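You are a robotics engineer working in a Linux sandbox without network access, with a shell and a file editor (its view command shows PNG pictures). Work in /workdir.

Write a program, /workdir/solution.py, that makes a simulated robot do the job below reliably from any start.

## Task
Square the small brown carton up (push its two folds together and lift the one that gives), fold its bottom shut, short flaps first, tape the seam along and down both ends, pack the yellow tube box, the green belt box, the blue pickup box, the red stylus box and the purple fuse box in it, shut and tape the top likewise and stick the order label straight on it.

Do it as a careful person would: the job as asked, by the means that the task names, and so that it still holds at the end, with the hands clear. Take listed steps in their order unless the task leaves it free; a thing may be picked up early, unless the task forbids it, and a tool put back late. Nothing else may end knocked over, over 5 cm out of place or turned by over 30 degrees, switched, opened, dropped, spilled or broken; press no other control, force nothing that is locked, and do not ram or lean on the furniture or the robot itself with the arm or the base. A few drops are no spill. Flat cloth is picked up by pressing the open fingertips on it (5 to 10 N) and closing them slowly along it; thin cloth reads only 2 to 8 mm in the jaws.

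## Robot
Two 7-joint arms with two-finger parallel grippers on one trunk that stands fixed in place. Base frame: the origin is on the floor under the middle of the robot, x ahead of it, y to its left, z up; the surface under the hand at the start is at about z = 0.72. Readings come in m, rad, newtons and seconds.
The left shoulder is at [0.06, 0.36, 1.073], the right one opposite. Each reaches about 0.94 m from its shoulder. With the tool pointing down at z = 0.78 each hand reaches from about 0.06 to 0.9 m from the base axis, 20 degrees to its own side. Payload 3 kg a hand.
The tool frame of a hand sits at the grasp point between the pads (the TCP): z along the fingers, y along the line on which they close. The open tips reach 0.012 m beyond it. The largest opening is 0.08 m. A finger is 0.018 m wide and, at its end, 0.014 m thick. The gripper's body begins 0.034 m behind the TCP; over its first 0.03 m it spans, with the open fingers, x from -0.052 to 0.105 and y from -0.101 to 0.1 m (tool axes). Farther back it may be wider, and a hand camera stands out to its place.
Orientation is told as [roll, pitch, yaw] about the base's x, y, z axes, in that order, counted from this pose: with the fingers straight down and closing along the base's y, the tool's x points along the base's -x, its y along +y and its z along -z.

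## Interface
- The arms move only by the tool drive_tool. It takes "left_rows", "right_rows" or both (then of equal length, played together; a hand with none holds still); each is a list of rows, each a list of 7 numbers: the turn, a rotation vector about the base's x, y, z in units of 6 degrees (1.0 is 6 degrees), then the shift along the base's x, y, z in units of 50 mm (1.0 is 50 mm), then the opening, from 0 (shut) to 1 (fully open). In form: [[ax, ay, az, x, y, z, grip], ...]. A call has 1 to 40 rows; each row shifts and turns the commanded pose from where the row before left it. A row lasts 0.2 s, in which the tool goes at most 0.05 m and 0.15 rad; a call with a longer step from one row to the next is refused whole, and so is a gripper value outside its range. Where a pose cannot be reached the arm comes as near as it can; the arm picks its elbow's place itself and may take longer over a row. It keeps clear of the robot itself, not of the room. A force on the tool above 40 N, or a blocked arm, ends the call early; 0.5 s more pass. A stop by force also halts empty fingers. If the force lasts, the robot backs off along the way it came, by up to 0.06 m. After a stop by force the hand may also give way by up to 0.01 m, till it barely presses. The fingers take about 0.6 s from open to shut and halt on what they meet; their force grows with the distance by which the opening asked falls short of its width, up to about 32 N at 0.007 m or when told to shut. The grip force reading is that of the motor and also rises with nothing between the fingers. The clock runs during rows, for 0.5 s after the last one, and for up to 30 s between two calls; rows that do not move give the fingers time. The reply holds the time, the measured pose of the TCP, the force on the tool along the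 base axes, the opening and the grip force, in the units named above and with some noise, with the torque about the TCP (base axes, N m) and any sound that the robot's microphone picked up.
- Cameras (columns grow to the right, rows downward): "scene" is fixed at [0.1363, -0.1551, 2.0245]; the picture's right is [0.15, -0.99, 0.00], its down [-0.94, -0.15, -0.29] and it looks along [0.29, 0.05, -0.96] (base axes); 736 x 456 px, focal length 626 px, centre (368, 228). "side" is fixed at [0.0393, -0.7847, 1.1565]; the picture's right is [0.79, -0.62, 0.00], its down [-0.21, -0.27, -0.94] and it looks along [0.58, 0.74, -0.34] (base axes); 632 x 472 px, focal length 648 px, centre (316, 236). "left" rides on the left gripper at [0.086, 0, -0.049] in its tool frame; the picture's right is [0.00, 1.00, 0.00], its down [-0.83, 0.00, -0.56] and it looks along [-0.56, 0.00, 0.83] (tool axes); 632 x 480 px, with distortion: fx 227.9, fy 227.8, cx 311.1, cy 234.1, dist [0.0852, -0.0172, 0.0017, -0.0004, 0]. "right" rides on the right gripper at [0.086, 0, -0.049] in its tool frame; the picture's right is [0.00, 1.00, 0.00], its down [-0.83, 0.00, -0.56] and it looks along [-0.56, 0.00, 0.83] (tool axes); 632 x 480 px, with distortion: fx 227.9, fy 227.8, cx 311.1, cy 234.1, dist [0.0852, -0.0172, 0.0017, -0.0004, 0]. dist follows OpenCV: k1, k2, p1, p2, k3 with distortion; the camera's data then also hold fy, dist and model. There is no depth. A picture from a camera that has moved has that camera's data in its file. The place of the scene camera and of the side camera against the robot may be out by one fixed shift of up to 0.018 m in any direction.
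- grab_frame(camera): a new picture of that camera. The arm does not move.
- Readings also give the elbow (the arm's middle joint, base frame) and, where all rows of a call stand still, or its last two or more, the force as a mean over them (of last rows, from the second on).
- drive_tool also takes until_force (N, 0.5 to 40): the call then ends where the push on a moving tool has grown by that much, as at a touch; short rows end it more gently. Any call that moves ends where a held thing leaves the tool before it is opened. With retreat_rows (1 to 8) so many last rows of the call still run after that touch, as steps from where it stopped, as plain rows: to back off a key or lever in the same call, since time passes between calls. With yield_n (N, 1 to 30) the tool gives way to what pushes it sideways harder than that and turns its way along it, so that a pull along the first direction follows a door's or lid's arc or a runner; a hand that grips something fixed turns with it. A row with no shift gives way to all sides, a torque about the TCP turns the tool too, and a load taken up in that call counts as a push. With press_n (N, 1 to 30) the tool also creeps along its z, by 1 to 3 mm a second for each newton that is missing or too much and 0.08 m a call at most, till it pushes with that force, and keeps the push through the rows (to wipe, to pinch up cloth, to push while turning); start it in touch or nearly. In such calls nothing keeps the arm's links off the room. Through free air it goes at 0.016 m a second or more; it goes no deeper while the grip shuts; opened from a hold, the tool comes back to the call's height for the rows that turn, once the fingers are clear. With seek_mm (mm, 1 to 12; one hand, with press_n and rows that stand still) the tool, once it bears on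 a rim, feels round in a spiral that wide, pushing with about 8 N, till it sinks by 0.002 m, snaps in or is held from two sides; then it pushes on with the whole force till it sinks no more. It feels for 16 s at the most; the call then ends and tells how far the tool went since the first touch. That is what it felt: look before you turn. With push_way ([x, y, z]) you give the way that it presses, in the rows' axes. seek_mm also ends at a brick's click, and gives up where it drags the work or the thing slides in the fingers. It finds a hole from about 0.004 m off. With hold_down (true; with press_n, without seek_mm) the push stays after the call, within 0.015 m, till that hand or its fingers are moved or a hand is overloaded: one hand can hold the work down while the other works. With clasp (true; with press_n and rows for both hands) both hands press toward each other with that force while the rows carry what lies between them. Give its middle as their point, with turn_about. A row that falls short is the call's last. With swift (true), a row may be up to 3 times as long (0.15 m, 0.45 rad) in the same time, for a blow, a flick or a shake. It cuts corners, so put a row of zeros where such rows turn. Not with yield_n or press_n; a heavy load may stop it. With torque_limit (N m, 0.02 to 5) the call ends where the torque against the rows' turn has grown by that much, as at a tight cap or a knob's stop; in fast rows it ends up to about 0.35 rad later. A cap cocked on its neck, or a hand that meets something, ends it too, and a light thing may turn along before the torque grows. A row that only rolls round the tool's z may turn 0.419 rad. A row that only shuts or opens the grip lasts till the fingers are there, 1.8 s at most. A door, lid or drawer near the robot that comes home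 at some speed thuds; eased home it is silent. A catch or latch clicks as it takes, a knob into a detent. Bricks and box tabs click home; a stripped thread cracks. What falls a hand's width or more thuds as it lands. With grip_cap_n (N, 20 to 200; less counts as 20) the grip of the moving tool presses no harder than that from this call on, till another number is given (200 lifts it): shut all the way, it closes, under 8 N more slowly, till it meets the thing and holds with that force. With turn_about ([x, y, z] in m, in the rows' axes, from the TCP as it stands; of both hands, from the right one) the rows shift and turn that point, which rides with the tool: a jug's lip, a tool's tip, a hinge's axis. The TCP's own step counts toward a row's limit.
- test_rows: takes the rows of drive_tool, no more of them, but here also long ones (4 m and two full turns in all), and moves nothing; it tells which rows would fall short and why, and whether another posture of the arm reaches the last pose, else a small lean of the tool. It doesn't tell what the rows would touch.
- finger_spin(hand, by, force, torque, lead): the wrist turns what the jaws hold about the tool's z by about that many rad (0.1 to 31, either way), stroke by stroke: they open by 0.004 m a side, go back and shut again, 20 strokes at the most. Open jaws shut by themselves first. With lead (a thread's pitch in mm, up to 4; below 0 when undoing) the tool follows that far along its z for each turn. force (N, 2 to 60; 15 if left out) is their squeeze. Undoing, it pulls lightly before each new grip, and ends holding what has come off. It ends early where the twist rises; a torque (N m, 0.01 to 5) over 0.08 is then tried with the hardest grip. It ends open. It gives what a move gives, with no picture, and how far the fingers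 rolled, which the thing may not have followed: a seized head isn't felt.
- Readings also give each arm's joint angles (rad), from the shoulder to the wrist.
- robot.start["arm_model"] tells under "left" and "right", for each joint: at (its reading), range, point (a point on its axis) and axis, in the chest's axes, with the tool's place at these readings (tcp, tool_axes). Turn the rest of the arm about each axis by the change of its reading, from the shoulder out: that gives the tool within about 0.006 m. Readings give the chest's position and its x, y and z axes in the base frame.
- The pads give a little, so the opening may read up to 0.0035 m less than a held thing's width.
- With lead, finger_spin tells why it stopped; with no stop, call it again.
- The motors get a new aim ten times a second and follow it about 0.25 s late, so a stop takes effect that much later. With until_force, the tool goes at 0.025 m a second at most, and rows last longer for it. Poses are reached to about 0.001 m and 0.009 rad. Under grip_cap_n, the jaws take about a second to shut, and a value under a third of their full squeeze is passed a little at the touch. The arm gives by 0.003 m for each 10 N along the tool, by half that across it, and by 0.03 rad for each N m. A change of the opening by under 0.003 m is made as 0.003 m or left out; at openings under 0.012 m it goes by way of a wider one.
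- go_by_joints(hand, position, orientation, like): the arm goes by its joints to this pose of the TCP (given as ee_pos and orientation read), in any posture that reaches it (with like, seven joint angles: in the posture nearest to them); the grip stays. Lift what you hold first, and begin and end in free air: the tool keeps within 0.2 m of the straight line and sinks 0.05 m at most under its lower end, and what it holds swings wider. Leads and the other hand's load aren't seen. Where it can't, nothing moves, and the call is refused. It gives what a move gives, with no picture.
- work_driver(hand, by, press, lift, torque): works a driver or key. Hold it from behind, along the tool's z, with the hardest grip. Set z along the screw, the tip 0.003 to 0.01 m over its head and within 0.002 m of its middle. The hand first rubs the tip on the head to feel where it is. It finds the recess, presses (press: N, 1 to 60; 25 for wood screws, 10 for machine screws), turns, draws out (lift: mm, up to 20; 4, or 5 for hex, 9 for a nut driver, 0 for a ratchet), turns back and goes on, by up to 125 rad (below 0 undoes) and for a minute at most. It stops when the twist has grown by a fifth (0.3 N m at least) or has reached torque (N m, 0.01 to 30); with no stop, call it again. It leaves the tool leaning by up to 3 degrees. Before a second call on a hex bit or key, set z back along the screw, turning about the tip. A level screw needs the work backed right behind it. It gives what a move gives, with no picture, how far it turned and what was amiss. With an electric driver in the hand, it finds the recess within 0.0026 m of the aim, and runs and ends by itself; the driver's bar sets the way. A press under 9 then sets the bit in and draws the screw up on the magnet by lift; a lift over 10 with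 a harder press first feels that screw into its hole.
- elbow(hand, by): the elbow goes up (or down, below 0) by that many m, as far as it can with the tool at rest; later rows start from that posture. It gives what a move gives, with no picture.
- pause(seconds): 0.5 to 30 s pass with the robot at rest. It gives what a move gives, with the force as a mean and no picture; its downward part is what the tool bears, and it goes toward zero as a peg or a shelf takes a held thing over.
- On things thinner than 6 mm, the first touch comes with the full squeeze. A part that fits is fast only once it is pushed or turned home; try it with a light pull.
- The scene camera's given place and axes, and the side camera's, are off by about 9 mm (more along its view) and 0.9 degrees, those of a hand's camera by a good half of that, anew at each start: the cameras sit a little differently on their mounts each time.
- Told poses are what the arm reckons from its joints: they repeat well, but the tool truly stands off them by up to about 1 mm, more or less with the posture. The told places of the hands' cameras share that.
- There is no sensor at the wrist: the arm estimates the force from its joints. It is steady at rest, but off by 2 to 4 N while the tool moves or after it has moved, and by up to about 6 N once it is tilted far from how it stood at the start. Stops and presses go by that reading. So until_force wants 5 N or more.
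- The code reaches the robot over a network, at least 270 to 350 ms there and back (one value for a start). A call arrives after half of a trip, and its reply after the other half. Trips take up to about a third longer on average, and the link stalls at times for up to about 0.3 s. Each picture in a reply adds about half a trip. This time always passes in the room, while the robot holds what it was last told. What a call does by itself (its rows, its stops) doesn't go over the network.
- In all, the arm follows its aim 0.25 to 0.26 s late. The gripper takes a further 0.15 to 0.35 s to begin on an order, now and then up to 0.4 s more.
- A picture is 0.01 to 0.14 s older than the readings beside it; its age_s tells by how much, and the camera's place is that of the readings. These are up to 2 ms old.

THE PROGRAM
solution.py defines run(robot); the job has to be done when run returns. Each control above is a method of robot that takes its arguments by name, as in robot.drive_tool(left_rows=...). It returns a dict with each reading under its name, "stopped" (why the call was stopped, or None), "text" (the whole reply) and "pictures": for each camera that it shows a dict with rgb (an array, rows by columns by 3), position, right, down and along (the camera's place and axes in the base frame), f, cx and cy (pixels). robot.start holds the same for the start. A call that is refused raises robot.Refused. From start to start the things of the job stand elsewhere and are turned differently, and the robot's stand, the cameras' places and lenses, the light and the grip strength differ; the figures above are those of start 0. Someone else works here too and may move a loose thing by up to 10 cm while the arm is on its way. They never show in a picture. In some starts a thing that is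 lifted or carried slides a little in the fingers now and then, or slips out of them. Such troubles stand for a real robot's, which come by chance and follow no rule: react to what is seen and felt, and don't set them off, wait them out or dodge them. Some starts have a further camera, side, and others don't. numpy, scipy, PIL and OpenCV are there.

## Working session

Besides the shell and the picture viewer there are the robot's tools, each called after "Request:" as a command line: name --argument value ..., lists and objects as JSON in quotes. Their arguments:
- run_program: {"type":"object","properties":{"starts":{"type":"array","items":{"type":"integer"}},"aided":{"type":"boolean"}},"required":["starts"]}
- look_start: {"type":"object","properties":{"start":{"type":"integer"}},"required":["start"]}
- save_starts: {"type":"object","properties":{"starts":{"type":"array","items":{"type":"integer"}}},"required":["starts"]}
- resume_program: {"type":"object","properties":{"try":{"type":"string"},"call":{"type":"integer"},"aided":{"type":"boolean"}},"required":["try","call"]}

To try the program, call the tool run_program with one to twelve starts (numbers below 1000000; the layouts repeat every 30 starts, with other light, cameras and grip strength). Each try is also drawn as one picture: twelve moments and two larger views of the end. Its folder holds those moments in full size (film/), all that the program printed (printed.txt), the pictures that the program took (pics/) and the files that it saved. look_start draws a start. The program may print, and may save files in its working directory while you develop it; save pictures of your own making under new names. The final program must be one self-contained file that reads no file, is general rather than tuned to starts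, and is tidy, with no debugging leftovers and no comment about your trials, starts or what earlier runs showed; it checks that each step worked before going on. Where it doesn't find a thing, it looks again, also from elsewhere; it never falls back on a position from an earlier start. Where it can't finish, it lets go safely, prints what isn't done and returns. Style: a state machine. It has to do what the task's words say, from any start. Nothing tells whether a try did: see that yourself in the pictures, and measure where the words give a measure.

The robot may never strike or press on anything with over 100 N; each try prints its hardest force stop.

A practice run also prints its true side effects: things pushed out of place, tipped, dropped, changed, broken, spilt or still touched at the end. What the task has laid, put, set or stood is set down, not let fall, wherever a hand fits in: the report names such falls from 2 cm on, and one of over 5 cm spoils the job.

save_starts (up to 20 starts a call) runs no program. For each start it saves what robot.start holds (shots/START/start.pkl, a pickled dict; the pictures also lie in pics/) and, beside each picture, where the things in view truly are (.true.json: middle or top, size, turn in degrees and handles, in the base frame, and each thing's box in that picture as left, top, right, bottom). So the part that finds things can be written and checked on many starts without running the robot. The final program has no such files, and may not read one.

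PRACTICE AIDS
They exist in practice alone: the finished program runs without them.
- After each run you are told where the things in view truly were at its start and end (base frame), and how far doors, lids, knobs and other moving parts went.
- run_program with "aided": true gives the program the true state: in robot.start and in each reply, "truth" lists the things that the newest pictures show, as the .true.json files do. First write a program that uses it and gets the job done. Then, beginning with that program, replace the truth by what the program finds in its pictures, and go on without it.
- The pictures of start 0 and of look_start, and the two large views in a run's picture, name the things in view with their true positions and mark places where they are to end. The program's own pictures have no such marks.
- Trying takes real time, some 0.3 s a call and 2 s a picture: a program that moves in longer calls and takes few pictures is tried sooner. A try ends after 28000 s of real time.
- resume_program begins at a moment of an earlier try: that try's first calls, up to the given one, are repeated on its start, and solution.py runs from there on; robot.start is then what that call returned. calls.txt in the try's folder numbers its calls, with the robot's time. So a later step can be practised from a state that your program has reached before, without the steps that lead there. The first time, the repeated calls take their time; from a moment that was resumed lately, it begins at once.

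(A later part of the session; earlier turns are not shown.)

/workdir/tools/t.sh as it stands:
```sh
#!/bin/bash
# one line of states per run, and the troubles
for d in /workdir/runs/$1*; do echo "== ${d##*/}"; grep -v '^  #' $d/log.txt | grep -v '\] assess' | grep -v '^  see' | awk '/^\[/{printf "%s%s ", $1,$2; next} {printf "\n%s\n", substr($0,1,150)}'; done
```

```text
truly, at the start (base frame, m): small brown carton middle [0.435, 0.018, 0.732], turned -90.0 degrees; yellow tube box middle [0.585, 0.205, 0.747], turned -90.0 degrees; small brown carton inside top [0.398, 0.017, 0.801], turned -90.0 degrees; green belt box middle [0.505, 0.205, 0.741], turned -90.0 degrees; blue pickup box middle [0.325, 0.288, 0.747], turned 151.0 degrees; red stylus box middle [0.42, 0.17, 0.743], turned -90.0 degrees; purple fuse box middle [0.34, 0.205, 0.741], turned -90.0 degrees; order label middle [0.523, -0.308, 0.805], turned -90.0 degrees; carton leaflet middle [0.733, -0.1, 0.853], turned -90.0 degrees; label feeder middle [0.561, -0.308, 0.767], turned -90.0 degrees; small brown carton back top flap middle [0.513, -0.117, 0.74], turned to 0.0 degrees (shut 90.0, open 0.0); small brown carton back wall middle [0.435, -0.117, 0.74], turned to 178.0 degrees (shut 90.0, open 0.0); packing job board middle [0.46, -0.1, 0.725], turned -90.0 degrees; small brown carton front top flap middle [0.513, 0.018, 0.732], turned to 0.0 degrees (shut 90.0, open 0.0); small brown carton left top flap middle [0.509, 0.05, 0.738], turned to 0.0 degrees (shut 90.0, open 0.0); small brown carton back bottom flap middle [0.357, -0.117, 0.74], turned to 0.0 degrees (shut 90.0, open 0.0)
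truly, at the end (base frame, m): small brown carton middle [0.435, -0.08, 0.775], turned -144.0 degrees; yellow tube box middle [0.429, 0.008, 0.754], turned 35.0 degrees; small brown carton inside top [0.395, -0.024, 0.738], turned -144.0 degrees; green belt box middle [0.428, 0.009, 0.782], turned 35.0 degrees; blue pickup box middle [0.342, -0.056, 0.754], turned 34.0 degrees; red stylus box middle [0.39, -0.044, 0.746], turned 124.0 degrees; purple fuse box middle [0.343, -0.056, 0.782], turned -145.0 degrees; order label middle [0.373, 0.007, 0.821], turned -54.0 degrees; small brown carton front top flap middle [0.415, -0.052, 0.818], turned to 90.3 degrees (shut 90.0, open 0.0); small brown carton back top flap middle [0.369, 0.0, 0.818], turned to 90.3 degrees (shut 90.0, open 0.0); small brown carton back wall middle [0.349, 0.028, 0.775], turned to 92.9 degrees (shut 90.0, open 0.0); small brown carton left top flap middle [0.448, 0.012, 0.814], turned to 90.0 degrees (shut 90.0, open 0.0); small brown carton right top flap middle [0.336, -0.064, 0.814], turned to 90.0 degrees (shut 90.0, open 0.0); packing job board middle [0.46, -0.1, 0.725], turned -90.0 degrees; small brown carton right wall middle [0.309, -0.085, 0.775], turned to 87.1 degrees (shut 90.0, open 0.0); small brown carton left wall middle [0.474, 0.034, 0.775], turned to 87.1 degrees (shut 90.0, open 0.0)
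truly, parts that move: small brown carton back top flap turns from 90 (shut) to 0 (open) degrees: 0 at the start, -100.6 to 90.3 on the way, 90.3 at the end; small brown carton back wall turns from 90 (shut) to 0 (open) degrees: 178 at the start, 89.4 to 178 on the way, 92.9 at the end; small brown carton front top flap turns from 90 (shut) to 0 (open) degrees: 0 at the start, -101 to 90.4 on the way, 90.3 at the end; small brown carton left top flap turns from 90 (shut) to 0 (open) degrees: 0 at the start, 0 to 90.1 on the way, 90 at the end; small brown carton back bottom flap turns from 90 (shut) to 0 (open) degrees: 0 at the start, -1.5 to 90.3 on the way, 90 at the end; small brown carton left wall turns from 90 (shut) to 0 (open) degrees: 2 at the start, 2 to 90.6 on the way, 87.1 at the end; small brown carton left bottom flap turns from 90 (shut) to 0 (open) degrees: 0 at the start, 0 to 90.7 on the way, 89.7 at the end; small brown carton front bottom flap turns from 90 (shut) to 0 (open) degrees: 0 at the start, 0 to 90.4 on the way, 90 at the end
The carton is packed, taped and labelled.

start 7107: the program ran to its end; ended at 766 s after 294 calls; force stops 0; side effects: none; picture: runs/111_start7107/film.png
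truly, at the start (base frame, m): small brown carton middle [0.485, 0.068, 0.732], turned -90.0 degrees; yellow tube box middle [0.72, 0.23, 0.737], turned 48.0 degrees; small brown carton inside top [0.448, 0.067, 0.801], turned -90.0 degrees; green belt box middle [0.555, 0.255, 0.741], turned -90.0 degrees; blue pickup box middle [0.427, 0.356, 0.743], turned -5.0 degrees; red stylus box middle [0.47, 0.22, 0.743], turned -90.0 degrees; purple fuse box middle [0.394, 0.201, 0.741], turned 161.0 degrees; order label middle [0.573, -0.258, 0.805], turned -90.0 degrees; small brown carton back top flap middle [0.563, -0.067, 0.74], turned to 0.0 degrees (shut 90.0, open 0.0); small brown carton back wall middle [0.485, -0.067, 0.74], turned to 178.0 degrees (shut 90.0, open 0.0); packing job board middle [0.51, -0.05, 0.725], turned -90.0 degrees; label feeder middle [0.611, -0.258, 0.767], turned -90.0 degrees; small brown carton back bottom flap middle [0.407, -0.067, 0.74], turned to 0.0 degrees (shut 90.0, open 0.0); small brown carton right bottom flap middle [0.411, -0.1, 0.734], turned to -0.0 degrees (shut 90.0, open 0.0); carton leaflet middle [0.783, -0.05, 0.853], turned -90.0 degrees; small brown carton front top flap middle [0.563, 0.068, 0.732], turned to 0.0 degrees (shut 90.0, open 0.0)
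truly, at the end (base frame, m): small brown carton middle [0.495, -0.028, 0.775], turned -150.0 degrees; yellow tube box middle [0.496, 0.062, 0.754], turned -150.0 degrees; small brown carton inside top [0.46, 0.032, 0.738], turned -150.0 degrees; green belt box middle [0.495, 0.061, 0.782], turned 30.0 degrees; blue pickup box middle [0.404, 0.004, 0.754], turned -60.0 degrees; red stylus box middle [0.452, 0.011, 0.746], turned 120.0 degrees; purple fuse box middle [0.405, 0.004, 0.782], turned 29.0 degrees; order label middle [0.442, 0.064, 0.82], turned -59.0 degrees; small brown carton front top flap middle [0.478, 0.002, 0.818], turned to 90.3 degrees (shut 90.0, open 0.0); small brown carton back top flap middle [0.437, 0.059, 0.818], turned to 90.3 degrees (shut 90.0, open 0.0); small brown carton back wall middle [0.419, 0.088, 0.775], turned to 92.9 degrees (shut 90.0, open 0.0); small brown carton left top flap middle [0.516, 0.063, 0.814], turned to 90.0 degrees (shut 90.0, open 0.0); small brown carton right top flap middle [0.398, -0.003, 0.814], turned to 90.0 degrees (shut 90.0, open 0.0); packing job board middle [0.51, -0.05, 0.725], turned -90.0 degrees; small brown carton right wall middle [0.369, -0.021, 0.775], turned to 87.1 degrees (shut 90.0, open 0.0); small brown carton left wall middle [0.545, 0.082, 0.775], turned to 87.1 degrees (shut 90.0, open 0.0)
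truly, parts that move: small brown carton back top flap turns from 90 (shut) to 0 (open) degrees: 0 at the start, -100 to 90.3 on the way, 90.3 at the end; small brown carton back wall turns from 90 (shut) to 0 (open) degrees: 178 at the start, 89.2 to 178 on the way, 92.9 at the end; small brown carton back bottom flap turns from 90 (shut) to 0 (open) degrees: 0 at the start, -1.5 to 90.4 on the way, 90 at the end; small brown carton right bottom flap turns from 90 (shut) to 0 (open) degrees: -0 at the start, -0 to 90 on the way, 89.7 at the end; small brown carton front top flap turns from 90 (shut) to 0 (open) degrees: 0 at the start, -99.8 to 90.4 on the way, 90.3 at the end; small brown carton left bottom flap turns from 90 (shut) to 0 (open) degrees: 0 at the start, 0 to 90 on the way, 89.7 at the end; small brown carton left wall turns from 90 (shut) to 0 (open) degrees: 2 at the start, 2 to 90.8 on the way, 87.1 at the end; small brown carton front bottom flap turns from 90 (shut) to 0 (open) degrees: 0 at the start, 0 to 90.4 on the way, 90.1 at the end
In 'pack': the fingers met something at the yellow tube box
The carton is packed, taped and labelled.

start 7099: the program ran to its end; ended at 715 s after 275 calls; force stops 0; side effects: none; picture: runs/111_start7099/film.png
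truly, at the start (base frame, m): small brown carton middle [0.485, 0.068, 0.732], turned -90.0 degrees; yellow tube box middle [0.635, 0.255, 0.747], turned -90.0 degrees; small brown carton inside top [0.448, 0.067, 0.801], turned -90.0 degrees; green belt box middle [0.716, 0.251, 0.731], turned 174.0 degrees; blue pickup box middle [0.39, 0.348, 0.745], turned 95.0 degrees; red stylus box middle [0.64, -0.009, 0.743], turned 28.0 degrees; purple fuse box middle [0.383, 0.217, 0.741], turned 101.0 degrees; order label middle [0.573, -0.258, 0.805], turned -90.0 degrees; small brown carton back wall middle [0.485, -0.067, 0.74], turned to 178.0 degrees (shut 90.0, open 0.0); small brown carton back top flap middle [0.563, -0.067, 0.74], turned to 0.0 degrees (shut 90.0, open 0.0); label feeder middle [0.611, -0.258, 0.767], turned -90.0 degrees; small brown carton left wall middle [0.485, 0.1, 0.738], turned to 2.0 degrees (shut 90.0, open 0.0); small brown carton back bottom flap middle [0.407, -0.067, 0.74], turned to 0.0 degrees (shut 90.0, open 0.0); packing job board middle [0.51, -0.05, 0.725], turned -90.0 degrees; small brown carton right bottom flap middle [0.411, -0.1, 0.734], turned to -0.0 degrees (shut 90.0, open 0.0); small brown carton left top flap middle [0.559, 0.1, 0.738], turned to 0.0 degrees (shut 90.0, open 0.0)
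truly, at the end (base frame, m): small brown carton middle [0.488, -0.03, 0.775], turned -150.0 degrees; yellow tube box middle [0.49, 0.057, 0.754], turned 27.0 degrees; small brown carton inside top [0.454, 0.03, 0.738], turned -150.0 degrees; green belt box middle [0.49, 0.06, 0.782], turned -150.0 degrees; blue pickup box middle [0.396, 0.002, 0.754], turned 28.0 degrees; red stylus box middle [0.444, 0.009, 0.746], turned 120.0 degrees; purple fuse box middle [0.397, 0.003, 0.782], turned 29.0 degrees; order label middle [0.433, 0.06, 0.82], turned -60.0 degrees; small brown carton back top flap middle [0.431, 0.057, 0.818], turned to 90.3 degrees (shut 90.0, open 0.0); small brown carton front top flap middle [0.471, 0.0, 0.818], turned to 90.3 degrees (shut 90.0, open 0.0); small brown carton back wall middle [0.413, 0.087, 0.775], turned to 92.9 degrees (shut 90.0, open 0.0); small brown carton right top flap middle [0.392, -0.004, 0.814], turned to 90.0 degrees (shut 90.0, open 0.0); small brown carton left top flap middle [0.51, 0.061, 0.814], turned to 90.0 degrees (shut 90.0, open 0.0); packing job board middle [0.51, -0.05, 0.725], turned -90.0 degrees; small brown carton left wall middle [0.539, 0.08, 0.775], turned to 87.1 degrees (shut 90.0, open 0.0); small brown carton right wall middle [0.363, -0.022, 0.775], turned to 87.1 degrees (shut 90.0, open 0.0)
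truly, parts that move: small brown carton back wall turns from 90 (shut) to 0 (open) degrees: 178 at the start, 89.4 to 178 on the way, 92.9 at the end; small brown carton back top flap turns from 90 (shut) to 0 (open) degrees: 0 at the start, -100.3 to 90.3 on the way, 90.3 at the end; small brown carton left wall turns from 90 (shut) to 0 (open) degrees: 2 at the start, 2 to 90.6 on the way, 87.1 at the end; small brown carton back bottom flap turns from 90 (shut) to 0 (open) degrees: 0 at the start, -1.5 to 90.4 on the way, 90 at the end; small brown carton right bottom flap turns from 90 (shut) to 0 (open) degrees: -0 at the start, -0 to 90.2 on the way, 89.7 at the end; small brown carton left top flap turns from 90 (shut) to 0 (open) degrees: 0 at the start, 0 to 90.7 on the way, 90 at the end; small brown carton left bottom flap turns from 90 (shut) to 0 (open) degrees: 0 at the start, 0 to 90.4 on the way, 89.7 at the end; small brown carton front bottom flap turns from 90 (shut) to 0 (open) degrees: 0 at the start, 0 to 90.4 on the way, 90.1 at the end
The carton is packed, taped and labelled.

start 7100: the program ran to its end; ended at 694 s after 260 calls; force stops 0; side effects: none; picture: runs/111_start7100/film.png
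truly, at the start (base frame, m): small brown carton middle [0.485, 0.118, 0.732], turned -90.0 degrees; yellow tube box middle [0.635, 0.305, 0.747], turned -90.0 degrees; small brown carton inside top [0.448, 0.117, 0.801], turned -90.0 degrees; green belt box middle [0.555, 0.305, 0.741], turned -90.0 degrees; blue pickup box middle [0.47, 0.35, 0.747], turned -90.0 degrees; red stylus box middle [0.47, 0.27, 0.743], turned -90.0 degrees; purple fuse box middle [0.39, 0.305, 0.741], turned -90.0 degrees; order label middle [0.573, -0.208, 0.805], turned -90.0 degrees; small brown carton back wall middle [0.485, -0.017, 0.74], turned to 178.0 degrees (shut 90.0, open 0.0); small brown carton right wall middle [0.485, -0.05, 0.734], turned to 2.0 degrees (shut 90.0, open 0.0); small brown carton back bottom flap middle [0.407, -0.017, 0.74], turned to 0.0 degrees (shut 90.0, open 0.0); small brown carton right bottom flap middle [0.411, -0.05, 0.734], turned to -0.0 degrees (shut 90.0, open 0.0); small brown carton back top flap middle [0.563, -0.017, 0.74], turned to 0.0 degrees (shut 90.0, open 0.0); small brown carton right top flap middle [0.559, -0.05, 0.734], turned to -0.0 degrees (shut 90.0, open 0.0); packing job board middle [0.51, 0.0, 0.725], turned -90.0 degrees; label feeder middle [0.611, -0.208, 0.767], turned -90.0 degrees
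truly, at the end (base frame, m): small brown carton middle [0.493, -0.027, 0.775], turned -150.0 degrees; yellow tube box middle [0.494, 0.061, 0.754], turned 29.0 degrees; small brown carton inside top [0.459, 0.033, 0.738], turned -150.0 degrees; green belt box middle [0.494, 0.061, 0.782], turned 30.0 degrees; blue pickup box middle [0.404, 0.007, 0.754], turned -152.0 degrees; red stylus box middle [0.45, 0.012, 0.746], turned 119.0 degrees; purple fuse box middle [0.403, 0.005, 0.782], turned -152.0 degrees; order label middle [0.44, 0.067, 0.82], turned -60.0 degrees; small brown carton back top flap middle [0.436, 0.061, 0.818], turned to 90.3 degrees (shut 90.0, open 0.0); small brown carton front top flap middle [0.476, 0.003, 0.818], turned to 90.3 degrees (shut 90.0, open 0.0); small brown carton back wall middle [0.419, 0.09, 0.775], turned to 92.7 degrees (shut 90.0, open 0.0); small brown carton right top flap middle [0.397, 0.0, 0.814], turned to 90.0 degrees (shut 90.0, open 0.0); small brown carton left top flap middle [0.515, 0.064, 0.814], turned to 90.0 degrees (shut 90.0, open 0.0); label feeder middle [0.611, -0.208, 0.767], turned -90.0 degrees; small brown carton left wall middle [0.544, 0.082, 0.775], turned to 87.3 degrees (shut 90.0, open 0.0); small brown carton right wall middle [0.367, -0.019, 0.775], turned to 87.3 degrees (shut 90.0, open 0.0)
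truly, parts that move: small brown carton back wall turns from 90 (shut) to 0 (open) degrees: 178 at the start, 88.4 to 178 on the way, 92.7 at the end; small brown carton right wall turns from 90 (shut) to 0 (open) degrees: 2 at the start, 2 to 91.6 on the way, 87.3 at the end; small brown carton back bottom flap turns from 90 (shut) to 0 (open) degrees: 0 at the start, -1.5 to 90.3 on the way, 90 at the end; small brown carton right bottom flap turns from 90 (shut) to 0 (open) degrees: -0 at the start, -0 to 90.3 on the way, 89.7 at the end; small brown carton back top flap turns from 90 (shut) to 0 (open) degrees: 0 at the start, -100.7 to 90.3 on the way, 90.3 at the end; small brown carton right top flap turns from 90 (shut) to 0 (open) degrees: -0 at the start, -0.3 to 90.8 on the way, 90 at the end; small brown carton left bottom flap turns from 90 (shut) to 0 (open) degrees: 0 at the start, 0 to 90.2 on the way, 89.7 at the end; small brown carton left wall turns from 90 (shut) to 0 (open) degrees: 2 at the start, 2 to 91.6 on the way, 87.3 at the end
The carton is packed, taped and labelled.
```

```bash
cd /workdir; rm -rf src_111; cp -r src src_111; for r in 7089 7103; do grep -n "force on the tool passed" -A3 runs/111_start$r/log.txt | cut -c1-150; done; grep -n "TROUBLE" -B14 -A12 runs/111_start7083/log.txt | grep -v " ~ " | sed 's/ C\[.*//' | cut -c1-330; tools/t.sh 111_start7083
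```

```text
49:  #32 t99 drive l[0.5373,-0.0541,0.7474]F[1,4,0]w0.0442 r[0.522,-0.2762,0.8741]F[0,-3,2]w0.0801 stopped in row 10 (right hand): the force on the to
50-  #33 t103 drive l[0.5356,-0.0286,0.7877]F[-1,0,0]w0.0442 r[0.522,-0.2293,0.8821]F[0,-4,13]w0.0801  C[0.537,-0.168,0.732]y-90t0 bbf0 btf0 bw90 lbf0
51-  #33 ~ le[-0.2,-1.0,-0.7][0.1,0.1,0.1] re[1.5,0.6,5.6][-0.3,-0.3,-0.1] G0
52-  #34 t112 drive l[0.5354,0.0163,0.9075]F[0,1,0]w0.0442 r[0.5208,-0.2337,0.9026]F[0,1,0]w0.0801  C[0.537,-0.168,0.732]y-90t0 bbf0 btf0 bw96 lbf0 lw
23:  #16 t62 drive l[0.4379,0.0411,0.7458]F[1,2,-1]w0.0199 r[0.4203,-0.1801,0.8771]F[-1,-1,0]w0.08 stopped in row 7 (right hand): the force on the too
24-  #17 t66 drive l[0.4357,0.0705,0.7882]F[1,-1,2]w0.044 r[0.421,-0.1304,0.8822]F[0,-2,13]w0.08  C[0.437,-0.071,0.732]y-91t0 bbf0 btf0 bw89 lbf0 ltf0
25-  #17 ~ le[-0.4,-0.9,-0.2][0.3,0.2,-0.3] re[0.7,0.4,5.7][-0.3,-0.3,-0.2] G0
26-  #18 t75 drive l[0.4362,0.1153,0.9081]F[1,0,2]w0.044 r[0.4197,-0.1362,0.9025]F[0,2,-1]w0.08  C[0.436,-0.071,0.732]y-91t0 bbf0 btf0 bw95 lbf0 lw85 
368-  #224 t585 drive r[0.1922,-0.1711,0.9321]F[0,-1,-2]w0.022  heard: rip
370-  #226 t590 drive r[0.2411,-0.1346,0.9307]F[0,0,-5]w0.0247  heard: rip
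372-  #227 t593 drive r[0.2673,-0.1109,1.0948]F[0,0,-5]w0.022  heard: snap
374-  #228 t596 drive l[0.3361,0.0582,0.8926]F[1,1,-1]w0.0802 r[0.5518,-0.1714,1.0396]F[0,1,-4]w0.022 
376-  #229 t601 drive l[0.2658,0.151,1.0152]F[3,-1,0]w0.0802  left hand out of reach, approached as far as the arm can: row 4 (row 4: joint 5, 6 at its end (1 is at the shoulder); short by 0.004 m and 0.0 rad)
378-  #230 go_by_joints REFUSED it found no way there; nothing moved
379-  #231 t602 drive l[0.2738,0.1581,1.0159]F[1,-1,0]w0.0802  left hand out of reach, approached as far as the arm can: row 1 (row 1: joint 5, 6 at its end (1 is at the shoulder); short by 0.034 m and 0.0 rad)
380-  #232 t607 go_by l[0.4998,0.4003,1.0998]F[0,-2,-1]w0.0802 
381-  #233 t610 drive l[0.2736,0.1579,1.0235]F[0,0,-1]w0.0802  left hand out of reach, approached as far as the arm can: row 8 (row 8: joint 2, 4 at its end (1 is at the shoulder); short by 0.011 m and 0.035 rad)
382:  TROUBLE a pose was out of reach
383-  #234 t614 drive r[0.5088,-0.3704,1.0]F[-3,0,-5]w0.022 
385-  #236 t621 drive r[0.4887,-0.3704,0.9698]F[-1,2,-3]w0.0441 
387-  #237 t623 drive r[0.4483,-0.3306,1.054]F[-2,3,-1]w0.0441 
389-  #238 t624 drive l[0.2733,0.158,1.0235]F[1,0,0]w0.0802 
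391-  #239 t626 drive r[0.4486,-0.3304,1.0541]F[-2,3,-1]w0.054 
393-[30] assess t=626 upright 0.385 -0.008 y127.1 s-3 [90 90 90 90]
394-  #240 t630 drive l[0.2942,0.1122,1.0208]F[1,0,1]w0.0802 r[0.4766,-0.1277,1.0207]F[0,0,-2]w0.0802 
== 111_start7083
[0]survey [1]clear [3]square [5]stand [7]fold_short [9]fold_long [10]inspect_flaps [11]tape [12]inspect_tape [13]stow_gun [14]tip_over [15]set_upright [17]spread [19]pack [20]pack [21]pack [22]pack [23]pack [25]fold_short [27]fold_long [28]inspect_flaps [29]tape 
  TROUBLE a pose was out of reach
[31]inspect_tape [32]stow_gun [33]label [34]press_label [35]inspect_label 
END t=708 grip 21.7
```

```bash
cd /workdir; for r in 7085 7091 7107; do echo == $r; grep -n "TROUBLE the" -B10 -A26 runs/111_start$r/log.txt | grep -v " ~ " | sed 's/ C\[.*//' | grep -E "see find_box|TROUBLE|stopped" | cut -c1-170; done; tools/t.sh 111_start7091; tools/t.sh 111_start7085
```

```text
== 7085
278-  see find_box [0.89, 1.0] 0s ('red st', [63.7, 24.0, 74.3], 'yaw1', 'tilt0', 'h0.026', [-1.5, -0.2, 0.0], -89.0, 0)
285:  TROUBLE the red stylus box is not between the fingers
309-  see find_box [0.74, 0.74, 0.74, 0.74, 0.72, 0.69, 0.69, 0.72] 2s ('red st', [62.0, 14.7, 74.5], 'yaw95', 'tilt0', 'h0.030', [-0.4, -0.2, 2.0], -85.0, 0)
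310-  see find_box [0.98] 0s ('purple', [53.9, 20.4, 74.1], 'yaw91', 'tilt0', 'h0.022', [-0.6, -0.7, 0.0], -90.0, 0)
== 7091
192-  see find_box [1.0] 0s ('green ', [55.5, 20.4, 74.1], 'yaw90', 'tilt0', 'h0.022', [0.4, -0.6, 0.0], -90.0, 0)
199:  TROUBLE the green belt box is not between the fingers
222-  see find_box [0.57, 0.58, 0.58, 0.57, 0.74, 0.69, 0.69, 0.74] 2s ('green ', [51.6, 15.8, 75.3], 'yaw1', 'tilt0', 'h0.045', [-2.6, -0.6, 11.5], -90.0, 0)
223-  see find_box [0.92] 0s ('blue p', [50.3, 30.6, 74.5], 'yaw-4', 'tilt16', 'h0.034', [1.6, -0.5, 1.5], -90.0, 16)
224-  see find_box [0.74, 0.68, 0.68, 0.71, 0.7, 0.7, 0.7, 0.7] 2s ('red st', [47.2, 17.0, 74.7], 'yaw179', 'tilt17', 'h0.026', [2.0, 0.2, 4.0], -90.0, 0)
225-  see find_box [0.99] 0s ('purple', [38.3, 16.8, 74.1], 'yaw-157', 'tilt0', 'h0.022', [0.6, 0.3, 0.0], 24.0, 0)
== 7107
197-  see find_box [0.47, 0.47, 0.47, 0.47, 0.47, 0.47, 0.47, 0.47] 1s ('yellow', [72.1, 23.0, 73.7], 'yaw49', 'tilt0', 'h0.034', [0.9, -0.1, 0.0], 48.0, 0)
200-  #122 t358 drive l[0.7456,0.2574,0.7675]F[1,-2,0]w0.0518 stopped in row 7 (left hand): the force on the tool changed by as much as was asked; the commanded pose now 
202:  TROUBLE the fingers met something at the yellow tube box
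224-  see find_box [1.0] 0s ('yellow', [78.4, 25.7, 73.7], 'yaw44', 'tilt0', 'h0.034', [-0.8, 1.0, 0.0], 45.0, 0)
225-  see find_box [0.66, 0.7, 0.7, 0.67, 0.78, 0.88, 0.88, 0.8] 2s ('green ', [55.1, 25.6, 75.3], 'yaw-180', 'tilt0', 'h0.045', [-4.1, 0.7, 11.5], -90.0, 0)
226-  see find_box [0.82, 0.82, 0.82, 0.82] 1s ('blue p', [42.6, 35.8, 74.3], 'yaw86', 'tilt15', 'h0.034', [-1.0, 1.4, -0.4], -3.0, 15)
227-  see find_box [0.75, 0.75, 0.75, 0.74, 0.67, 0.68, 0.68, 0.87] 2s ('red st', [47.1, 22.1, 74.5], 'yaw84', 'tilt0', 'h0.030', [0.7, 0.6, 2.0], -90.0, 0)
228-  see find_box [0.9, 1.0] 0s ('purple', [53.2, 41.3, 73.1], 'yaw1', 'tilt0', 'h0.022', [-1.9, 1.5, 0.0], 180.0, 0)
== 111_start7091
[0]survey [1]square [3]stand [5]fold_short [7]fold_long [8]inspect_flaps [9]tape [10]inspect_tape [11]stow_gun [12]tip_over [13]set_upright [15]spread [17]pack [18]pack 
  TROUBLE the green belt box is not between the fingers
[20]pack [21]raise_flaps [23]clear [25]spread [27]pack [28]pack [29]pack [30]pack [31]pack [32]pack [34]fold_short [36]fold_long [37]inspect_flaps [38]tape [39]inspect_tape [40]stow_gun [41]label [42]press_label [43]inspect_label 
END t=857 grip 40.6
== 111_start7085
[0]survey [1]clear [3]square [5]stand [7]fold_short [9]fold_long [10]inspect_flaps [11]tape [12]inspect_tape [13]stow_gun [14]tip_over [15]set_upright [17]spread [19]pack [20]pack [21]pack [22]pack [23]pack 
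  TROUBLE the red stylus box is not between the fingers
[25]pack [26]pack [27]pack [29]fold_short [31]fold_long [32]inspect_flaps [33]tape 
  TROUBLE stopped in row 5 (right hand): the held thing left the tool; the commanded pose is now the measured one
[35]pin [36]inspect_flaps [37]tape [38]inspect_tape [39]stow_gun [40]label [41]press_label [42]inspect_label 
END t=810 grip 29.6
```

```bash
cd /workdir; ls; cat build.sh; wc -l src/*.py; diff -r src src_111 && echo same; awk 'length>100{print FILENAME": "FNR}' src/*.py
```

```text
__pycache__
build.sh
cal
dev
k
pics
runs
shots
solution.py
src
src_064
src_069
src_076
src_081
src_088
src_090
src_092
src_094
src_095
src_102
src_106
src_111
start0
tools
v
#!/bin/bash
# build.sh [dev hook files...] -> solution.py ; prog.py is always the plain program
cd /workdir; cat src/[0-6]*.py > dev/prog.py; cat dev/prog.py "$@" > solution.py; python3 -m py_compile solution.py
   154 src/00_head.py
   219 src/10_arms.py
   133 src/20_things.py
   133 src/25_fit.py
   448 src/30_eyes.py
   140 src/40_grasps.py
   225 src/50_paths.py
   813 src/60_job.py
  2265 total
same
```

```bash
cd /workdir; sed -n 1,420p src/60_job.py
```

```text
# ----------------------------------------------------------------------------------------- job

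SQUARE_UP, FOLD_BOTTOM, TAPE_BOTTOM, PACK, FOLD_TOP, TAPE_TOP, STOW_GUN, STICK_LABEL = STEPS = (
    "square the carton up", "fold its bottom shut", "tape its bottom", "pack the boxes",
    "fold its top shut", "tape its top", "put the tape gun back", "stick the label on")
TRIES = {"assess": 60, "pack": 18, "clear": 6, "square": 6, "fold_short": 7, "fold_long": 7,
         "pin": 8, "inspect_flaps": 12, "tape": 9, "inspect_tape": 9, "stow_gun": 5}
OTHER_TRIES = 4


class Job:
    """The state machine: each state is a method that returns the name of the next one."""

    def __init__(self, robot):
        self.arms = Arms(robot)
        self.eyes = Eyes(self.arms)
        self.board = self.carton = None
        self.boxes = dict.fromkeys(ITEMS)   # those still to be packed, as last seen
        self.done = set()
        self.strips = Counter()     # of tape, by the carton's posture
        self.inspected = set()      # the postures in which taping is over
        self.gun_home = None        # where the tape gun first lay
        self.gun_slide = None       # how far it has slid in the right hand, while that holds it
        self.box_origin = None      # where the left hand took the box that it holds
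        self.visits = Counter()

    def run(self, state):
        """Go from state to state; after any trouble, let go and look at the carton anew."""
        while state != "finished":
            self.visits[state] += 1
            if self.visits[state] > TRIES.get(state, OTHER_TRIES):
                print(f"Giving up: '{state}' did not succeed.")
                break
            try:
                state = getattr(self, state)()
            except (Trouble, ValueError) as trouble:    # the latter from a fit that breaks down
                print(f"In '{state}': {trouble}")
                self.withdraw()
                state = "assess" if self.carton else "survey"
        missing = [step for step in STEPS if step not in self.done]
        if missing:
            self.withdraw()
            print("Not done: " + "; ".join(missing) + ".")
        else:
            print("The carton is packed, taped and labelled.")

    # Looking

    def survey(self):
        """Find the board, calibrate the hand cameras on it, and find the carton and the boxes."""
        arms, eyes = self.arms, self.eyes
        elsewhere = vec(0.04, 0, 0.03) * (self.visits["survey"] - 1)
        arms.travel(*(Pose(vec(0.44, y, 1.06) + elsewhere, downward(-X), OPEN)
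                      for y in (0.14, -0.32)))
        views = eyes.look(*HANDS)
        board = eyes.find_board(views)
        if board is None:
            raise Trouble("the board is not in sight")
        middle = Carton("lying", *board.point(-0.02, 0.04, 0)[:2], 0, 88)
        arms.travel(lookout(middle, 1), lookout(middle, -1))
        views += eyes.look(*HANDS)
        arms.travel(Pose(board.point(-0.06, 0.25, 0.24), downward(-X), OPEN),
                    Pose(board.point(-0.09, -0.19, 0.25), downward(-X), OPEN))
        views += eyes.look(*HANDS)
        views, self.board, self.carton = eyes.calibrate(views, board)
        for name in ITEMS:
            self.boxes[name] = eyes.find_box(views, name, self.board)
        return self.next_step()

    def assess(self):
        """Look at the carton from both sides and choose what to do with it."""
        sealed = TAPE_TOP in self.done
        for distance, up in ((0.15, 0.0), (0.22, 0.06), (0.14, 0.14)):
            self.arms.travel(*(lookout(self.carton, side, distance) + Z * up for side in (1, -1)))
            carton = self.eyes.find_carton(self.eyes.look(*HANDS), self.carton, self.board, sealed)
            if carton:
                self.carton = carton
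                return self.next_step()
        raise Trouble("the carton is not in sight")

    def see_carton(self, views, flaps_known=False):
        """Measure the carton again in the middle of a step."""
        carton = self.eyes.find_carton(views, self.carton, self.board, flaps_known)
        if carton is None or carton.posture != self.carton.posture:
            raise Trouble("the carton does not stand as it should")
        self.carton = carton

    def next_step(self):
        """The state that the carton, as last seen, calls for."""
        carton = self.carton
        short, long = carton.flaps[:2], carton.flaps[2:]
        if carton.posture == "lying":
            if self.crowded():
                return "clear"
            if abs(carton.skew) > SQUARE:
                return "square"
            self.done.add(SQUARE_UP)
            return "stand"
        if carton.posture == "on end":
            return "set_upright"
        upright = carton.posture == "upright"
        if min(long) > FOLDED:
            self.done.add(FOLD_TOP if upright else FOLD_BOTTOM)
            if carton.posture not in self.inspected:
                return "inspect_tape"
            if STOW_GUN not in self.done and self.visits["stow_gun"] < (5 if upright else 2):
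                return "stow_gun"
            return "label" if upright else "tip_over"
        if upright and self.boxes:
            return "pack" if max(long) < -60 else "clear" if self.crowded() else "spread"
        if min(long) > 27:
            return "pin"
        return "fold_short" if min(short) < 50 else "fold_long"

    def withdraw(self):
        """Set down what the hands hold, let go and take both hands up."""
        raising = (functools.partial(self.raise_hand, hand) for hand in HANDS)
        for attempt in (self.return_gun, self.return_box, self.lower_loads, *raising):
            try:
                attempt()
            except Trouble as trouble:
                print(f"While withdrawing: {trouble}")
        self.gun_slide = self.box_origin = None
        self.arms.settle(*HANDS)

    def lower_loads(self):
        """Lower each hand that still holds something till its load rests."""
        for hand in filter(self.arms.holds, HANDS):
            low = self.arms.aim[hand].at_height(BOARD_TOP + 0.02)
            self.arms.move(**{hand: [low.but(speed=GENTLE)]}, until_force=6)

    def raise_hand(self, hand):
        pose = self.arms.aim[hand].but(opening=min(OPEN, self.arms.width(hand) + 0.01))
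        clear = pose + Z * 0.05 if pose.R[2, 2] < -0.85 else pose.back(0.05)
        rising = [clear.but(speed=SLOW), clear.at_height(1.06)] if pose.p[2] < 1.0 else []
        self.arms.move(**{hand: [pose.but(wait=0.2)] + rising}, grip_cap_n=FULL_GRIP)

    # Erecting

    def workplace(self, posture):
        """The carton at the place on the board where both arms get at it best."""
        x, y = self.board.p[:2]
        if posture == "upright":        # a low carton has to be farther from the leaflet
            ahead = np.interp(x, [0.46, 0.51], [-0.062, -0.055])
            best = np.interp(x, [0.46, 0.51, 0.66], [-0.01, 0.03, -0.04])
        else:
            ahead = np.interp(x, [0.46, 0.51, 0.61], [-0.015, -0.022, -0.055])
            best = np.interp(x, [0.51, 0.66], [0.03, -0.04])
        left = np.clip(best - y, 0.02, 0.08)
        x, y, _ = self.board.point(ahead, left, 0)
        return Carton(posture, x, y, np.interp(x, [0.405, 0.44, 0.555, 0.605], [124, 121, 99, 89]))

    def square(self):
        """Open the flat carton into a tube."""
        arms, carton = self.arms, self.carton
        left, right = opening_paths(carton)
        arms.move(left[:3], right[:3])
        if carton.skew > 82:    # the arms give the more, the farther they reach
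            arms.move(left[3:4], right[3:4])
            squeeze = (arms.force("left") - arms.force("right")) @ carton.left / 2
            left, right = opening_paths(carton, 25 / np.clip(squeeze, 14, 31))
        arms.move(left[3:], right[3:])
        left, right = bending_paths(carton, arms.aim["left"])
        try:
            arms.move(left[:5], right[:5])
        except Trouble:     # the jolt of the fold dropping off the left fingers can stop the arms
            arms.move(left[:5], right[:5])
        if arms.force("right")[2] < 4:
            raise Trouble("the carton has slid away under the hand")
        arms.move(left[5:], right[5:])
        shift = carton.left * WIDTH * (0.245 - sincos(carton.skew)[0] / 2)
        self.carton = replace(carton, x=carton.x + shift[0], y=carton.y + shift[1], skew=5.0)
        return "assess"

    def pinch(self, path, hand="left"):
        """Follow a path with one hand and shut it on a flap."""
        self.arms.move(**{hand: path + [path[-1].but(opening=SHUT, wait=0.4)]})
        if not 0.0015 < self.arms.width(hand) < 0.006:
            raise Trouble("the flap is not between the fingers")

    def stand(self):
        """Take the lying carton by its upper bottom flap and stand it on its head."""
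        carton, goal = self.carton, self.workplace("inverted")
        goal.yaw += 4       # folding the short flaps turns it back
        start, R = carton.middle, carton.R
        s, c = sincos(carton.skew)
        room = math.hypot(carton.x - 0.41, carton.y + 0.36)     # between wrist and right arm
        along = np.clip(0.245 - room, 0, 0.065) - WIDTH / 2 * s
        grasp = Pose(start + R @ vec(WIDTH / 2 * c + CARD / 2, along, HEIGHT / 2 + 0.048),
                     frame(-R[:, 2], R[:, 1]), 0.048)
        over = Pose(grasp.p + vec(-0.07, 0, 0.1), rot(R[:, 1], 45) @ grasp.R, 0.048)
        self.arms.move([Pose(over.p + vec(0.05, 0.1, 0.06), downward(-X), 0.048)],
                       [lookout(goal, -1, 0.3)])
        self.arms.unwind("left", over + Z * 0.03, ELBOW_AHEAD)
        self.pinch([grasp.back(0.05), grasp.but(speed=0.08)])

        def held(pitch, share, z, **how):
            Q = rot(Z, (goal.yaw - carton.yaw) * share) @ rot(R[:, 1], pitch)
            place = start + (goal.middle - start) * min(1, pitch / 90)
            return carried(grasp, start, vec(place[0], place[1], z), Q, **how)

        low = goal.middle[2]
        down = held(90, 1, low, speed=GENTLE)
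        self.arms.move([held(0, 0, start[2] + 0.04, speed=SLOW), held(20, 0.05, 0.88),
                        held(45, 0.15, 0.89), held(70, 0.3, 0.88), held(90, 0.45, 0.868),
                        held(90, 1, 0.865), held(90, 1, low + 0.012, speed=SLOW), down,
                        down.but(opening=0.032, wait=0.2), (down + Z * 0.07).but(speed=0.15)])
        self.carton = replace(goal, skew=carton.skew)
        return "assess"

    def tip_over(self):
        """Tilt the taped carton away, pinch the flap that rises, and lay the carton on its end."""
        arms, carton, tilt = self.arms, self.carton, 27
        left, near = carton.left, carton.near
        foot = vec(carton.x, carton.y, BOARD_TOP)
        edge, Q = foot - near * 0.099, rot(left, tilt)

        def pressing(angle, press, **how):
            point = edge + rot(left, angle) @ (near * 0.028 - left * 0.01 + Z * (0.157 - press))
            return tip(point, downward(-near), 0.048, x=-FINGER_EDGE, **how)

        grasp = Pose(edge + Q @ near * 0.196 + left * LONG_HINGE - near * 0.028 - Z * 0.011,
                     frame(-near, Z), 0.032)
        over = Pose(grasp.p + near * 0.06 + Z * 0.15, rot(left, 45) @ grasp.R, 0.032)
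        arms.move([Pose(over.p + Z * 0.07 + left * 0.05, downward(azimuth(carton.yaw - 45))), over,
                   grasp.back(0.08) + Z * 0.03, grasp.back(0.08)],
                  [None, pressing(0, -0.12) - left * 0.1, pressing(0, -0.06)])
        arms.move(right=[pressing(0, -0.012, speed=0.08, wait=0.2)])
        arms.settle("right")
        arms.move(right=[pressing(0, 0.004, speed=GENTLE, wait=0.2)])
        arms.move(right=[pressing(angle, 0.004, speed=0.06)
                         for angle in (3, 6, 10, 15, 20, 24, tilt)])
        self.pinch([grasp.back(0.04).but(speed=0.15), grasp.but(speed=0.06)])
        goal = self.workplace("on end")
        start = edge + Q @ (foot + Z * 0.0785 - edge)
        end = goal.middle

        def held(angle, place, **how):
            share = (angle - tilt) / (90 - tilt)
            R = rot(Z, wrap(goal.yaw - carton.yaw) * share) @ rot(left, angle - tilt)
            return carried(grasp, start, place, R, **how)

        down = held(90, end, speed=GENTLE)
        arms.move([None, None, held(tilt, start + Z * 0.02), held(60, end + Z * 0.055),
                   held(90, end + Z * 0.03), held(90, end + Z * 0.012), down,
                   down.but(opening=0.032, wait=0.2), down.back(0.06).but(speed=0.15)],
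                  [pressing(tilt, 0) + Z * 0.05 - left * 0.02, lookout(carton, -1, 0.3)])
        x, y, _ = end - goal.near * 0.0335
        self.carton = replace(goal, x=x, y=y, skew=-carton.skew)
        return "set_upright"

    def set_upright(self):
        """Pinch a top flap of the carton that lies on its end and stand it on its bottom."""
        carton, goal = self.carton, self.workplace("upright")
        left, near = carton.left, carton.near
        start, end = carton.middle + near * 0.0335, goal.middle + Z * 0.0335
        grasp = Pose(start + near * 0.063 + left * LONG_HINGE + Z * 0.019,
                     rot(left, 10) @ frame(-near, Z), 0.048)

        def held(angle, place, **how):
            R = rot(Z, wrap(goal.yaw - carton.yaw) * angle / 90) @ rot(left, angle)
            return carried(grasp, start, place, R, **how)

        self.pinch([carried(grasp.back(0.065), start, start + Z * 0.06, rot(left, 20),
                            opening=0.048), grasp.back(0.055), grasp.but(speed=0.08)])
        down = held(90, end, speed=GENTLE)
        self.arms.move([held(0, start + Z * 0.04), held(45, (start + end) / 2 + Z * 0.063),
                        held(90, end + Z * 0.055), held(90, end + Z * 0.012), down,
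                        down.but(opening=0.024, wait=0.2), down.back(0.1).but(speed=0.15)])
        self.carton = replace(goal, skew=carton.skew)
        return "assess"

    # Flaps

    def fold_short(self):
        """Bend the short flaps in so far that they stay about level."""
        carton = self.carton
        peak, hold = (106, 3.0) if carton.posture == "upright" else (120, 1.0)
        side = 1 if carton.y > -0.1 or carton.x < 0.54 else -1
        worker, other = HANDS[::side]
        self.arms.move(**{other: [lookout(carton, -side, 0.28)]})
        for end, angle in ((-1, carton.flaps[1]), (1, carton.flaps[0])):
            if angle < 50:
                self.arms.move(**{worker: short_flap_path(carton, side, end, peak, hold)})
        self.carton = replace(carton, flaps=(62, 62) + carton.flaps[2:])
        return "assess"

    def fold_long(self):
        """Fold the long flaps over the short ones, one hand always holding down what is shut."""
        arms, carton = self.arms, self.carton
        left, upright = carton.left, carton.posture == "upright"
        if upright:
            rising = sweeping_path(carton, -1, 58, lambda angle: np.interp(
                angle, [-70, -20, 30], [0.05, 0, -0.048]))
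            shutting = [long_flap_push(carton, -1, angle, -0.048, 0.052) for angle in (72, 86)]
            shutting.append(long_flap_push(carton, -1, 90, -0.048, 0.052, -0.004, GENTLE))
            pinning = [seam_pin(carton, -25, 0.06) + left * 0.02, seam_pin(carton, -25, 0.04),
                       seam_pin(carton, -25, 0.004, speed=SLOW)]
            pinning += [seam_pin(carton, angle, speed=SLOW) for angle in (0, 20, 40, 60, 75, 87)]
            pinning.append(seam_pin(carton, 90, -0.007, speed=GENTLE))
        else:
            rising = dragging_path(carton, -1, 60)
            shutting = [long_flap_drag(carton, -1, angle) for angle in (75, 88)]
            pinning = dragging_path(carton, 1, 90) + [long_flap_drag(carton, 1, 90, 0.0065, GENTLE)]
        hold = tip(carton.point(0.029, 0, 0.001 - SHORT_DROP), downward(left, 12), OPEN,
                   x=FINGER_EDGE, speed=0.08)
        arms.move([(hold + Z * 0.1).but(speed=FAST), (hold + Z * 0.04).but(speed=0.15), hold],
                  rising)
        arms.move([(hold + Z * 0.04 + left * 0.005).but(speed=FAST),
                   (hold + Z * 0.1 + left * 0.05).but(speed=FAST)], [None, None] + shutting)
        if upright:     # the left flap lies too far out for the pin to get behind it
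            arms.move(sweeping_path(carton, 1, 60, lambda angle: -0.03)
                      + [long_flap_push(carton, 1, 30, -0.03, gap=0.02, speed=FAST)])
            arms.travel(Pose(carton.point(0.14, 0.04, 0.14), downward(azimuth(carton.yaw + 45), 5)),
                        elbow_swing=math.pi)
        arms.move(pinning)
        lifted = (shutting[-1] + Z * 0.03 - left * 0.01).but(speed=SLOW)
        arms.move(right=[lifted, (lifted + Z * 0.09 - left * 0.12).but(speed=FAST)])
        self.carton = replace(carton, flaps=ALL_SHUT)
        return "inspect_flaps"

    def pin(self):
        """Hold the long flaps down again, a finger on each, after they were let go."""
        carton, held_by_tape = self.carton, min(self.carton.flaps[2:]) > FOLDED
        self.arms.move(right=[lookout(carton, -1, 0.3)])
        shutting = [straddling(carton, angle, speed=0.03) for angle in (30, 44, 55, 65, 75, 85)]
        self.arms.move([straddling(carton, 30, 0.07), straddling(carton, 30, 0.012, speed=SLOW),
                        *shutting, straddling(carton, 90, -0.007, speed=GENTLE)])
        self.carton = replace(carton, flaps=ALL_SHUT)
        return "tape" if held_by_tape else "inspect_flaps"

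    def inspect_flaps(self):
        """See from two places that the left hand holds both long flaps shut."""
        views = []
        for distance in (0.2, 0.3):
            self.arms.move(right=[lookout(self.carton, -1, distance)])
            self.arms.settle("right")
            views += self.eyes.look("right")
        self.see_carton(views)
        if min(self.carton.flaps[2:]) < FOLDED:
            raise Trouble("the long flaps are not shut")
        self.done.add(FOLD_TOP if self.carton.posture == "upright" else FOLD_BOTTOM)
        return "tape"

    def spread(self):
        """Bend the long top flaps outward, to make room for the hand that packs."""
        carton = self.carton
        self.arms.move(spreading_path(carton, 1), spreading_path(carton, -1))
        self.carton = replace(carton, flaps=carton.flaps[:2] + (-85, -85))
        return "assess"

    def raise_flaps(self):
        """Sweep the spread flaps up again, to get at a box that has come to lie under one."""
        carton, (s, c) = self.carton, sincos(self.carton.flaps[0])
        for side in (1, -1):
            worker, holder = HANDS[::side]
            hold = Pose(carton.point(-0.03 * side, SHORT_HINGE - 0.055 * s, 0.055 * c - SHORT_DROP),
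                        downward(azimuth(carton.yaw - carton.skew) * -side), 0.04)
            self.pinch([hold + Z * 0.1, hold.but(speed=0.08)], holder)
            path = sweeping_path(carton, side, 28, lambda angle: -0.03 if side > 0 else 0.04)
            self.arms.move(**{worker: path + [path[-1].but(wait=3.0), path[-1].back(0.15)]})
            self.arms.move(**{holder: [hold.but(wait=0.2), hold + Z * 0.06,
                                       lookout(carton, -side)]})
        self.carton = replace(carton, flaps=carton.flaps[:2] + (0, 0))
        return "assess"

    # Tape

    def search_gun(self):
        """Look for the gun, from one place after another."""
        for x, y, z in ((-0.03, -0.3, 0.22), (-0.1, -0.22, 0.27), (0.02, -0.22, 0.27),
                        (-0.1, -0.4, 0.27)):
            self.arms.travel(right=Pose(self.board.point(x, y, z), downward(-X), OPEN))
            gun = self.eyes.find_gun(self.eyes.look("right"), self.board)
            if gun:
                self.gun_home = self.gun_home or gun
                return gun
        raise Trouble("the tape gun is not in sight")

    def drag_gun(self, gun):
        """Slide the gun back to its place with the fingertips on its hub."""
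        start, end = (tip(place.point(*HUB), place.R @ downward(-X), 0.04)
                      for place in (gun, self.gun_home))
        self.arms.move(right=[self.arms.aim["right"] + Z * 0.03, start + Z * 0.07, start + Z * 0.01,
                              (start - Z * 0.004).but(speed=GENTLE),
                              (end - Z * 0.004).but(speed=0.04), end + Z * 0.1])

    def take_gun(self):
        """Grip the handle with a finger against the roll, which braces the gun in the hand."""
        arms = self.arms
        self.done.discard(STOW_GUN)
        for _ in range(3):
            gun = self.search_gun()
            behind = gun_grasp(gun) + gun.R[:, 0] * 0.008
            arms.move(right=[behind + Z * 0.1, behind + Z * 0.057])
            if not arms.move(right=[behind.but(speed=GENTLE)], until_force=8):
                break
            self.drag_gun(gun)
        else:
            raise Trouble("there is no room for the fingers at the gun's handle")
        grasp = gun_grasp(gun) - gun.R[:, 0] * 0.001
        arms.move(right=[grasp.but(speed=GENTLE), grasp.but(opening=SHUT, wait=0.4)])
        if abs(arms.width("right") - 0.022) > 0.004:
            raise Trouble("the gun's handle is not between the fingers")
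        self.gun_slide = np.zeros(3)
        lifting = gun_lifting(gun)
        arms.move(right=lifting + [lifting[-1].at_height(1.0) + X * 0.02, self.gun_beside()])

    def gun_beside(self):
        pose = gun_pose(self.carton, 0, 0, 0.05, 90, FAST) - self.carton.left * 0.22
        return pose.at_height(max(1.0, pose.p[2]))

    def return_gun(self):
        """Lay the gun back in its place, if the right hand has it."""
        arms = self.arms
        if self.gun_slide is None or not arms.holds("right"):
            return
        home = replace(self.gun_home, p=self.gun_home.point(self.gun_slide[0], 0, 0.001))
        now, beside = arms.aim["right"], self.gun_beside()
        steep, *lowering = gun_lifting(home)[::-1]
```

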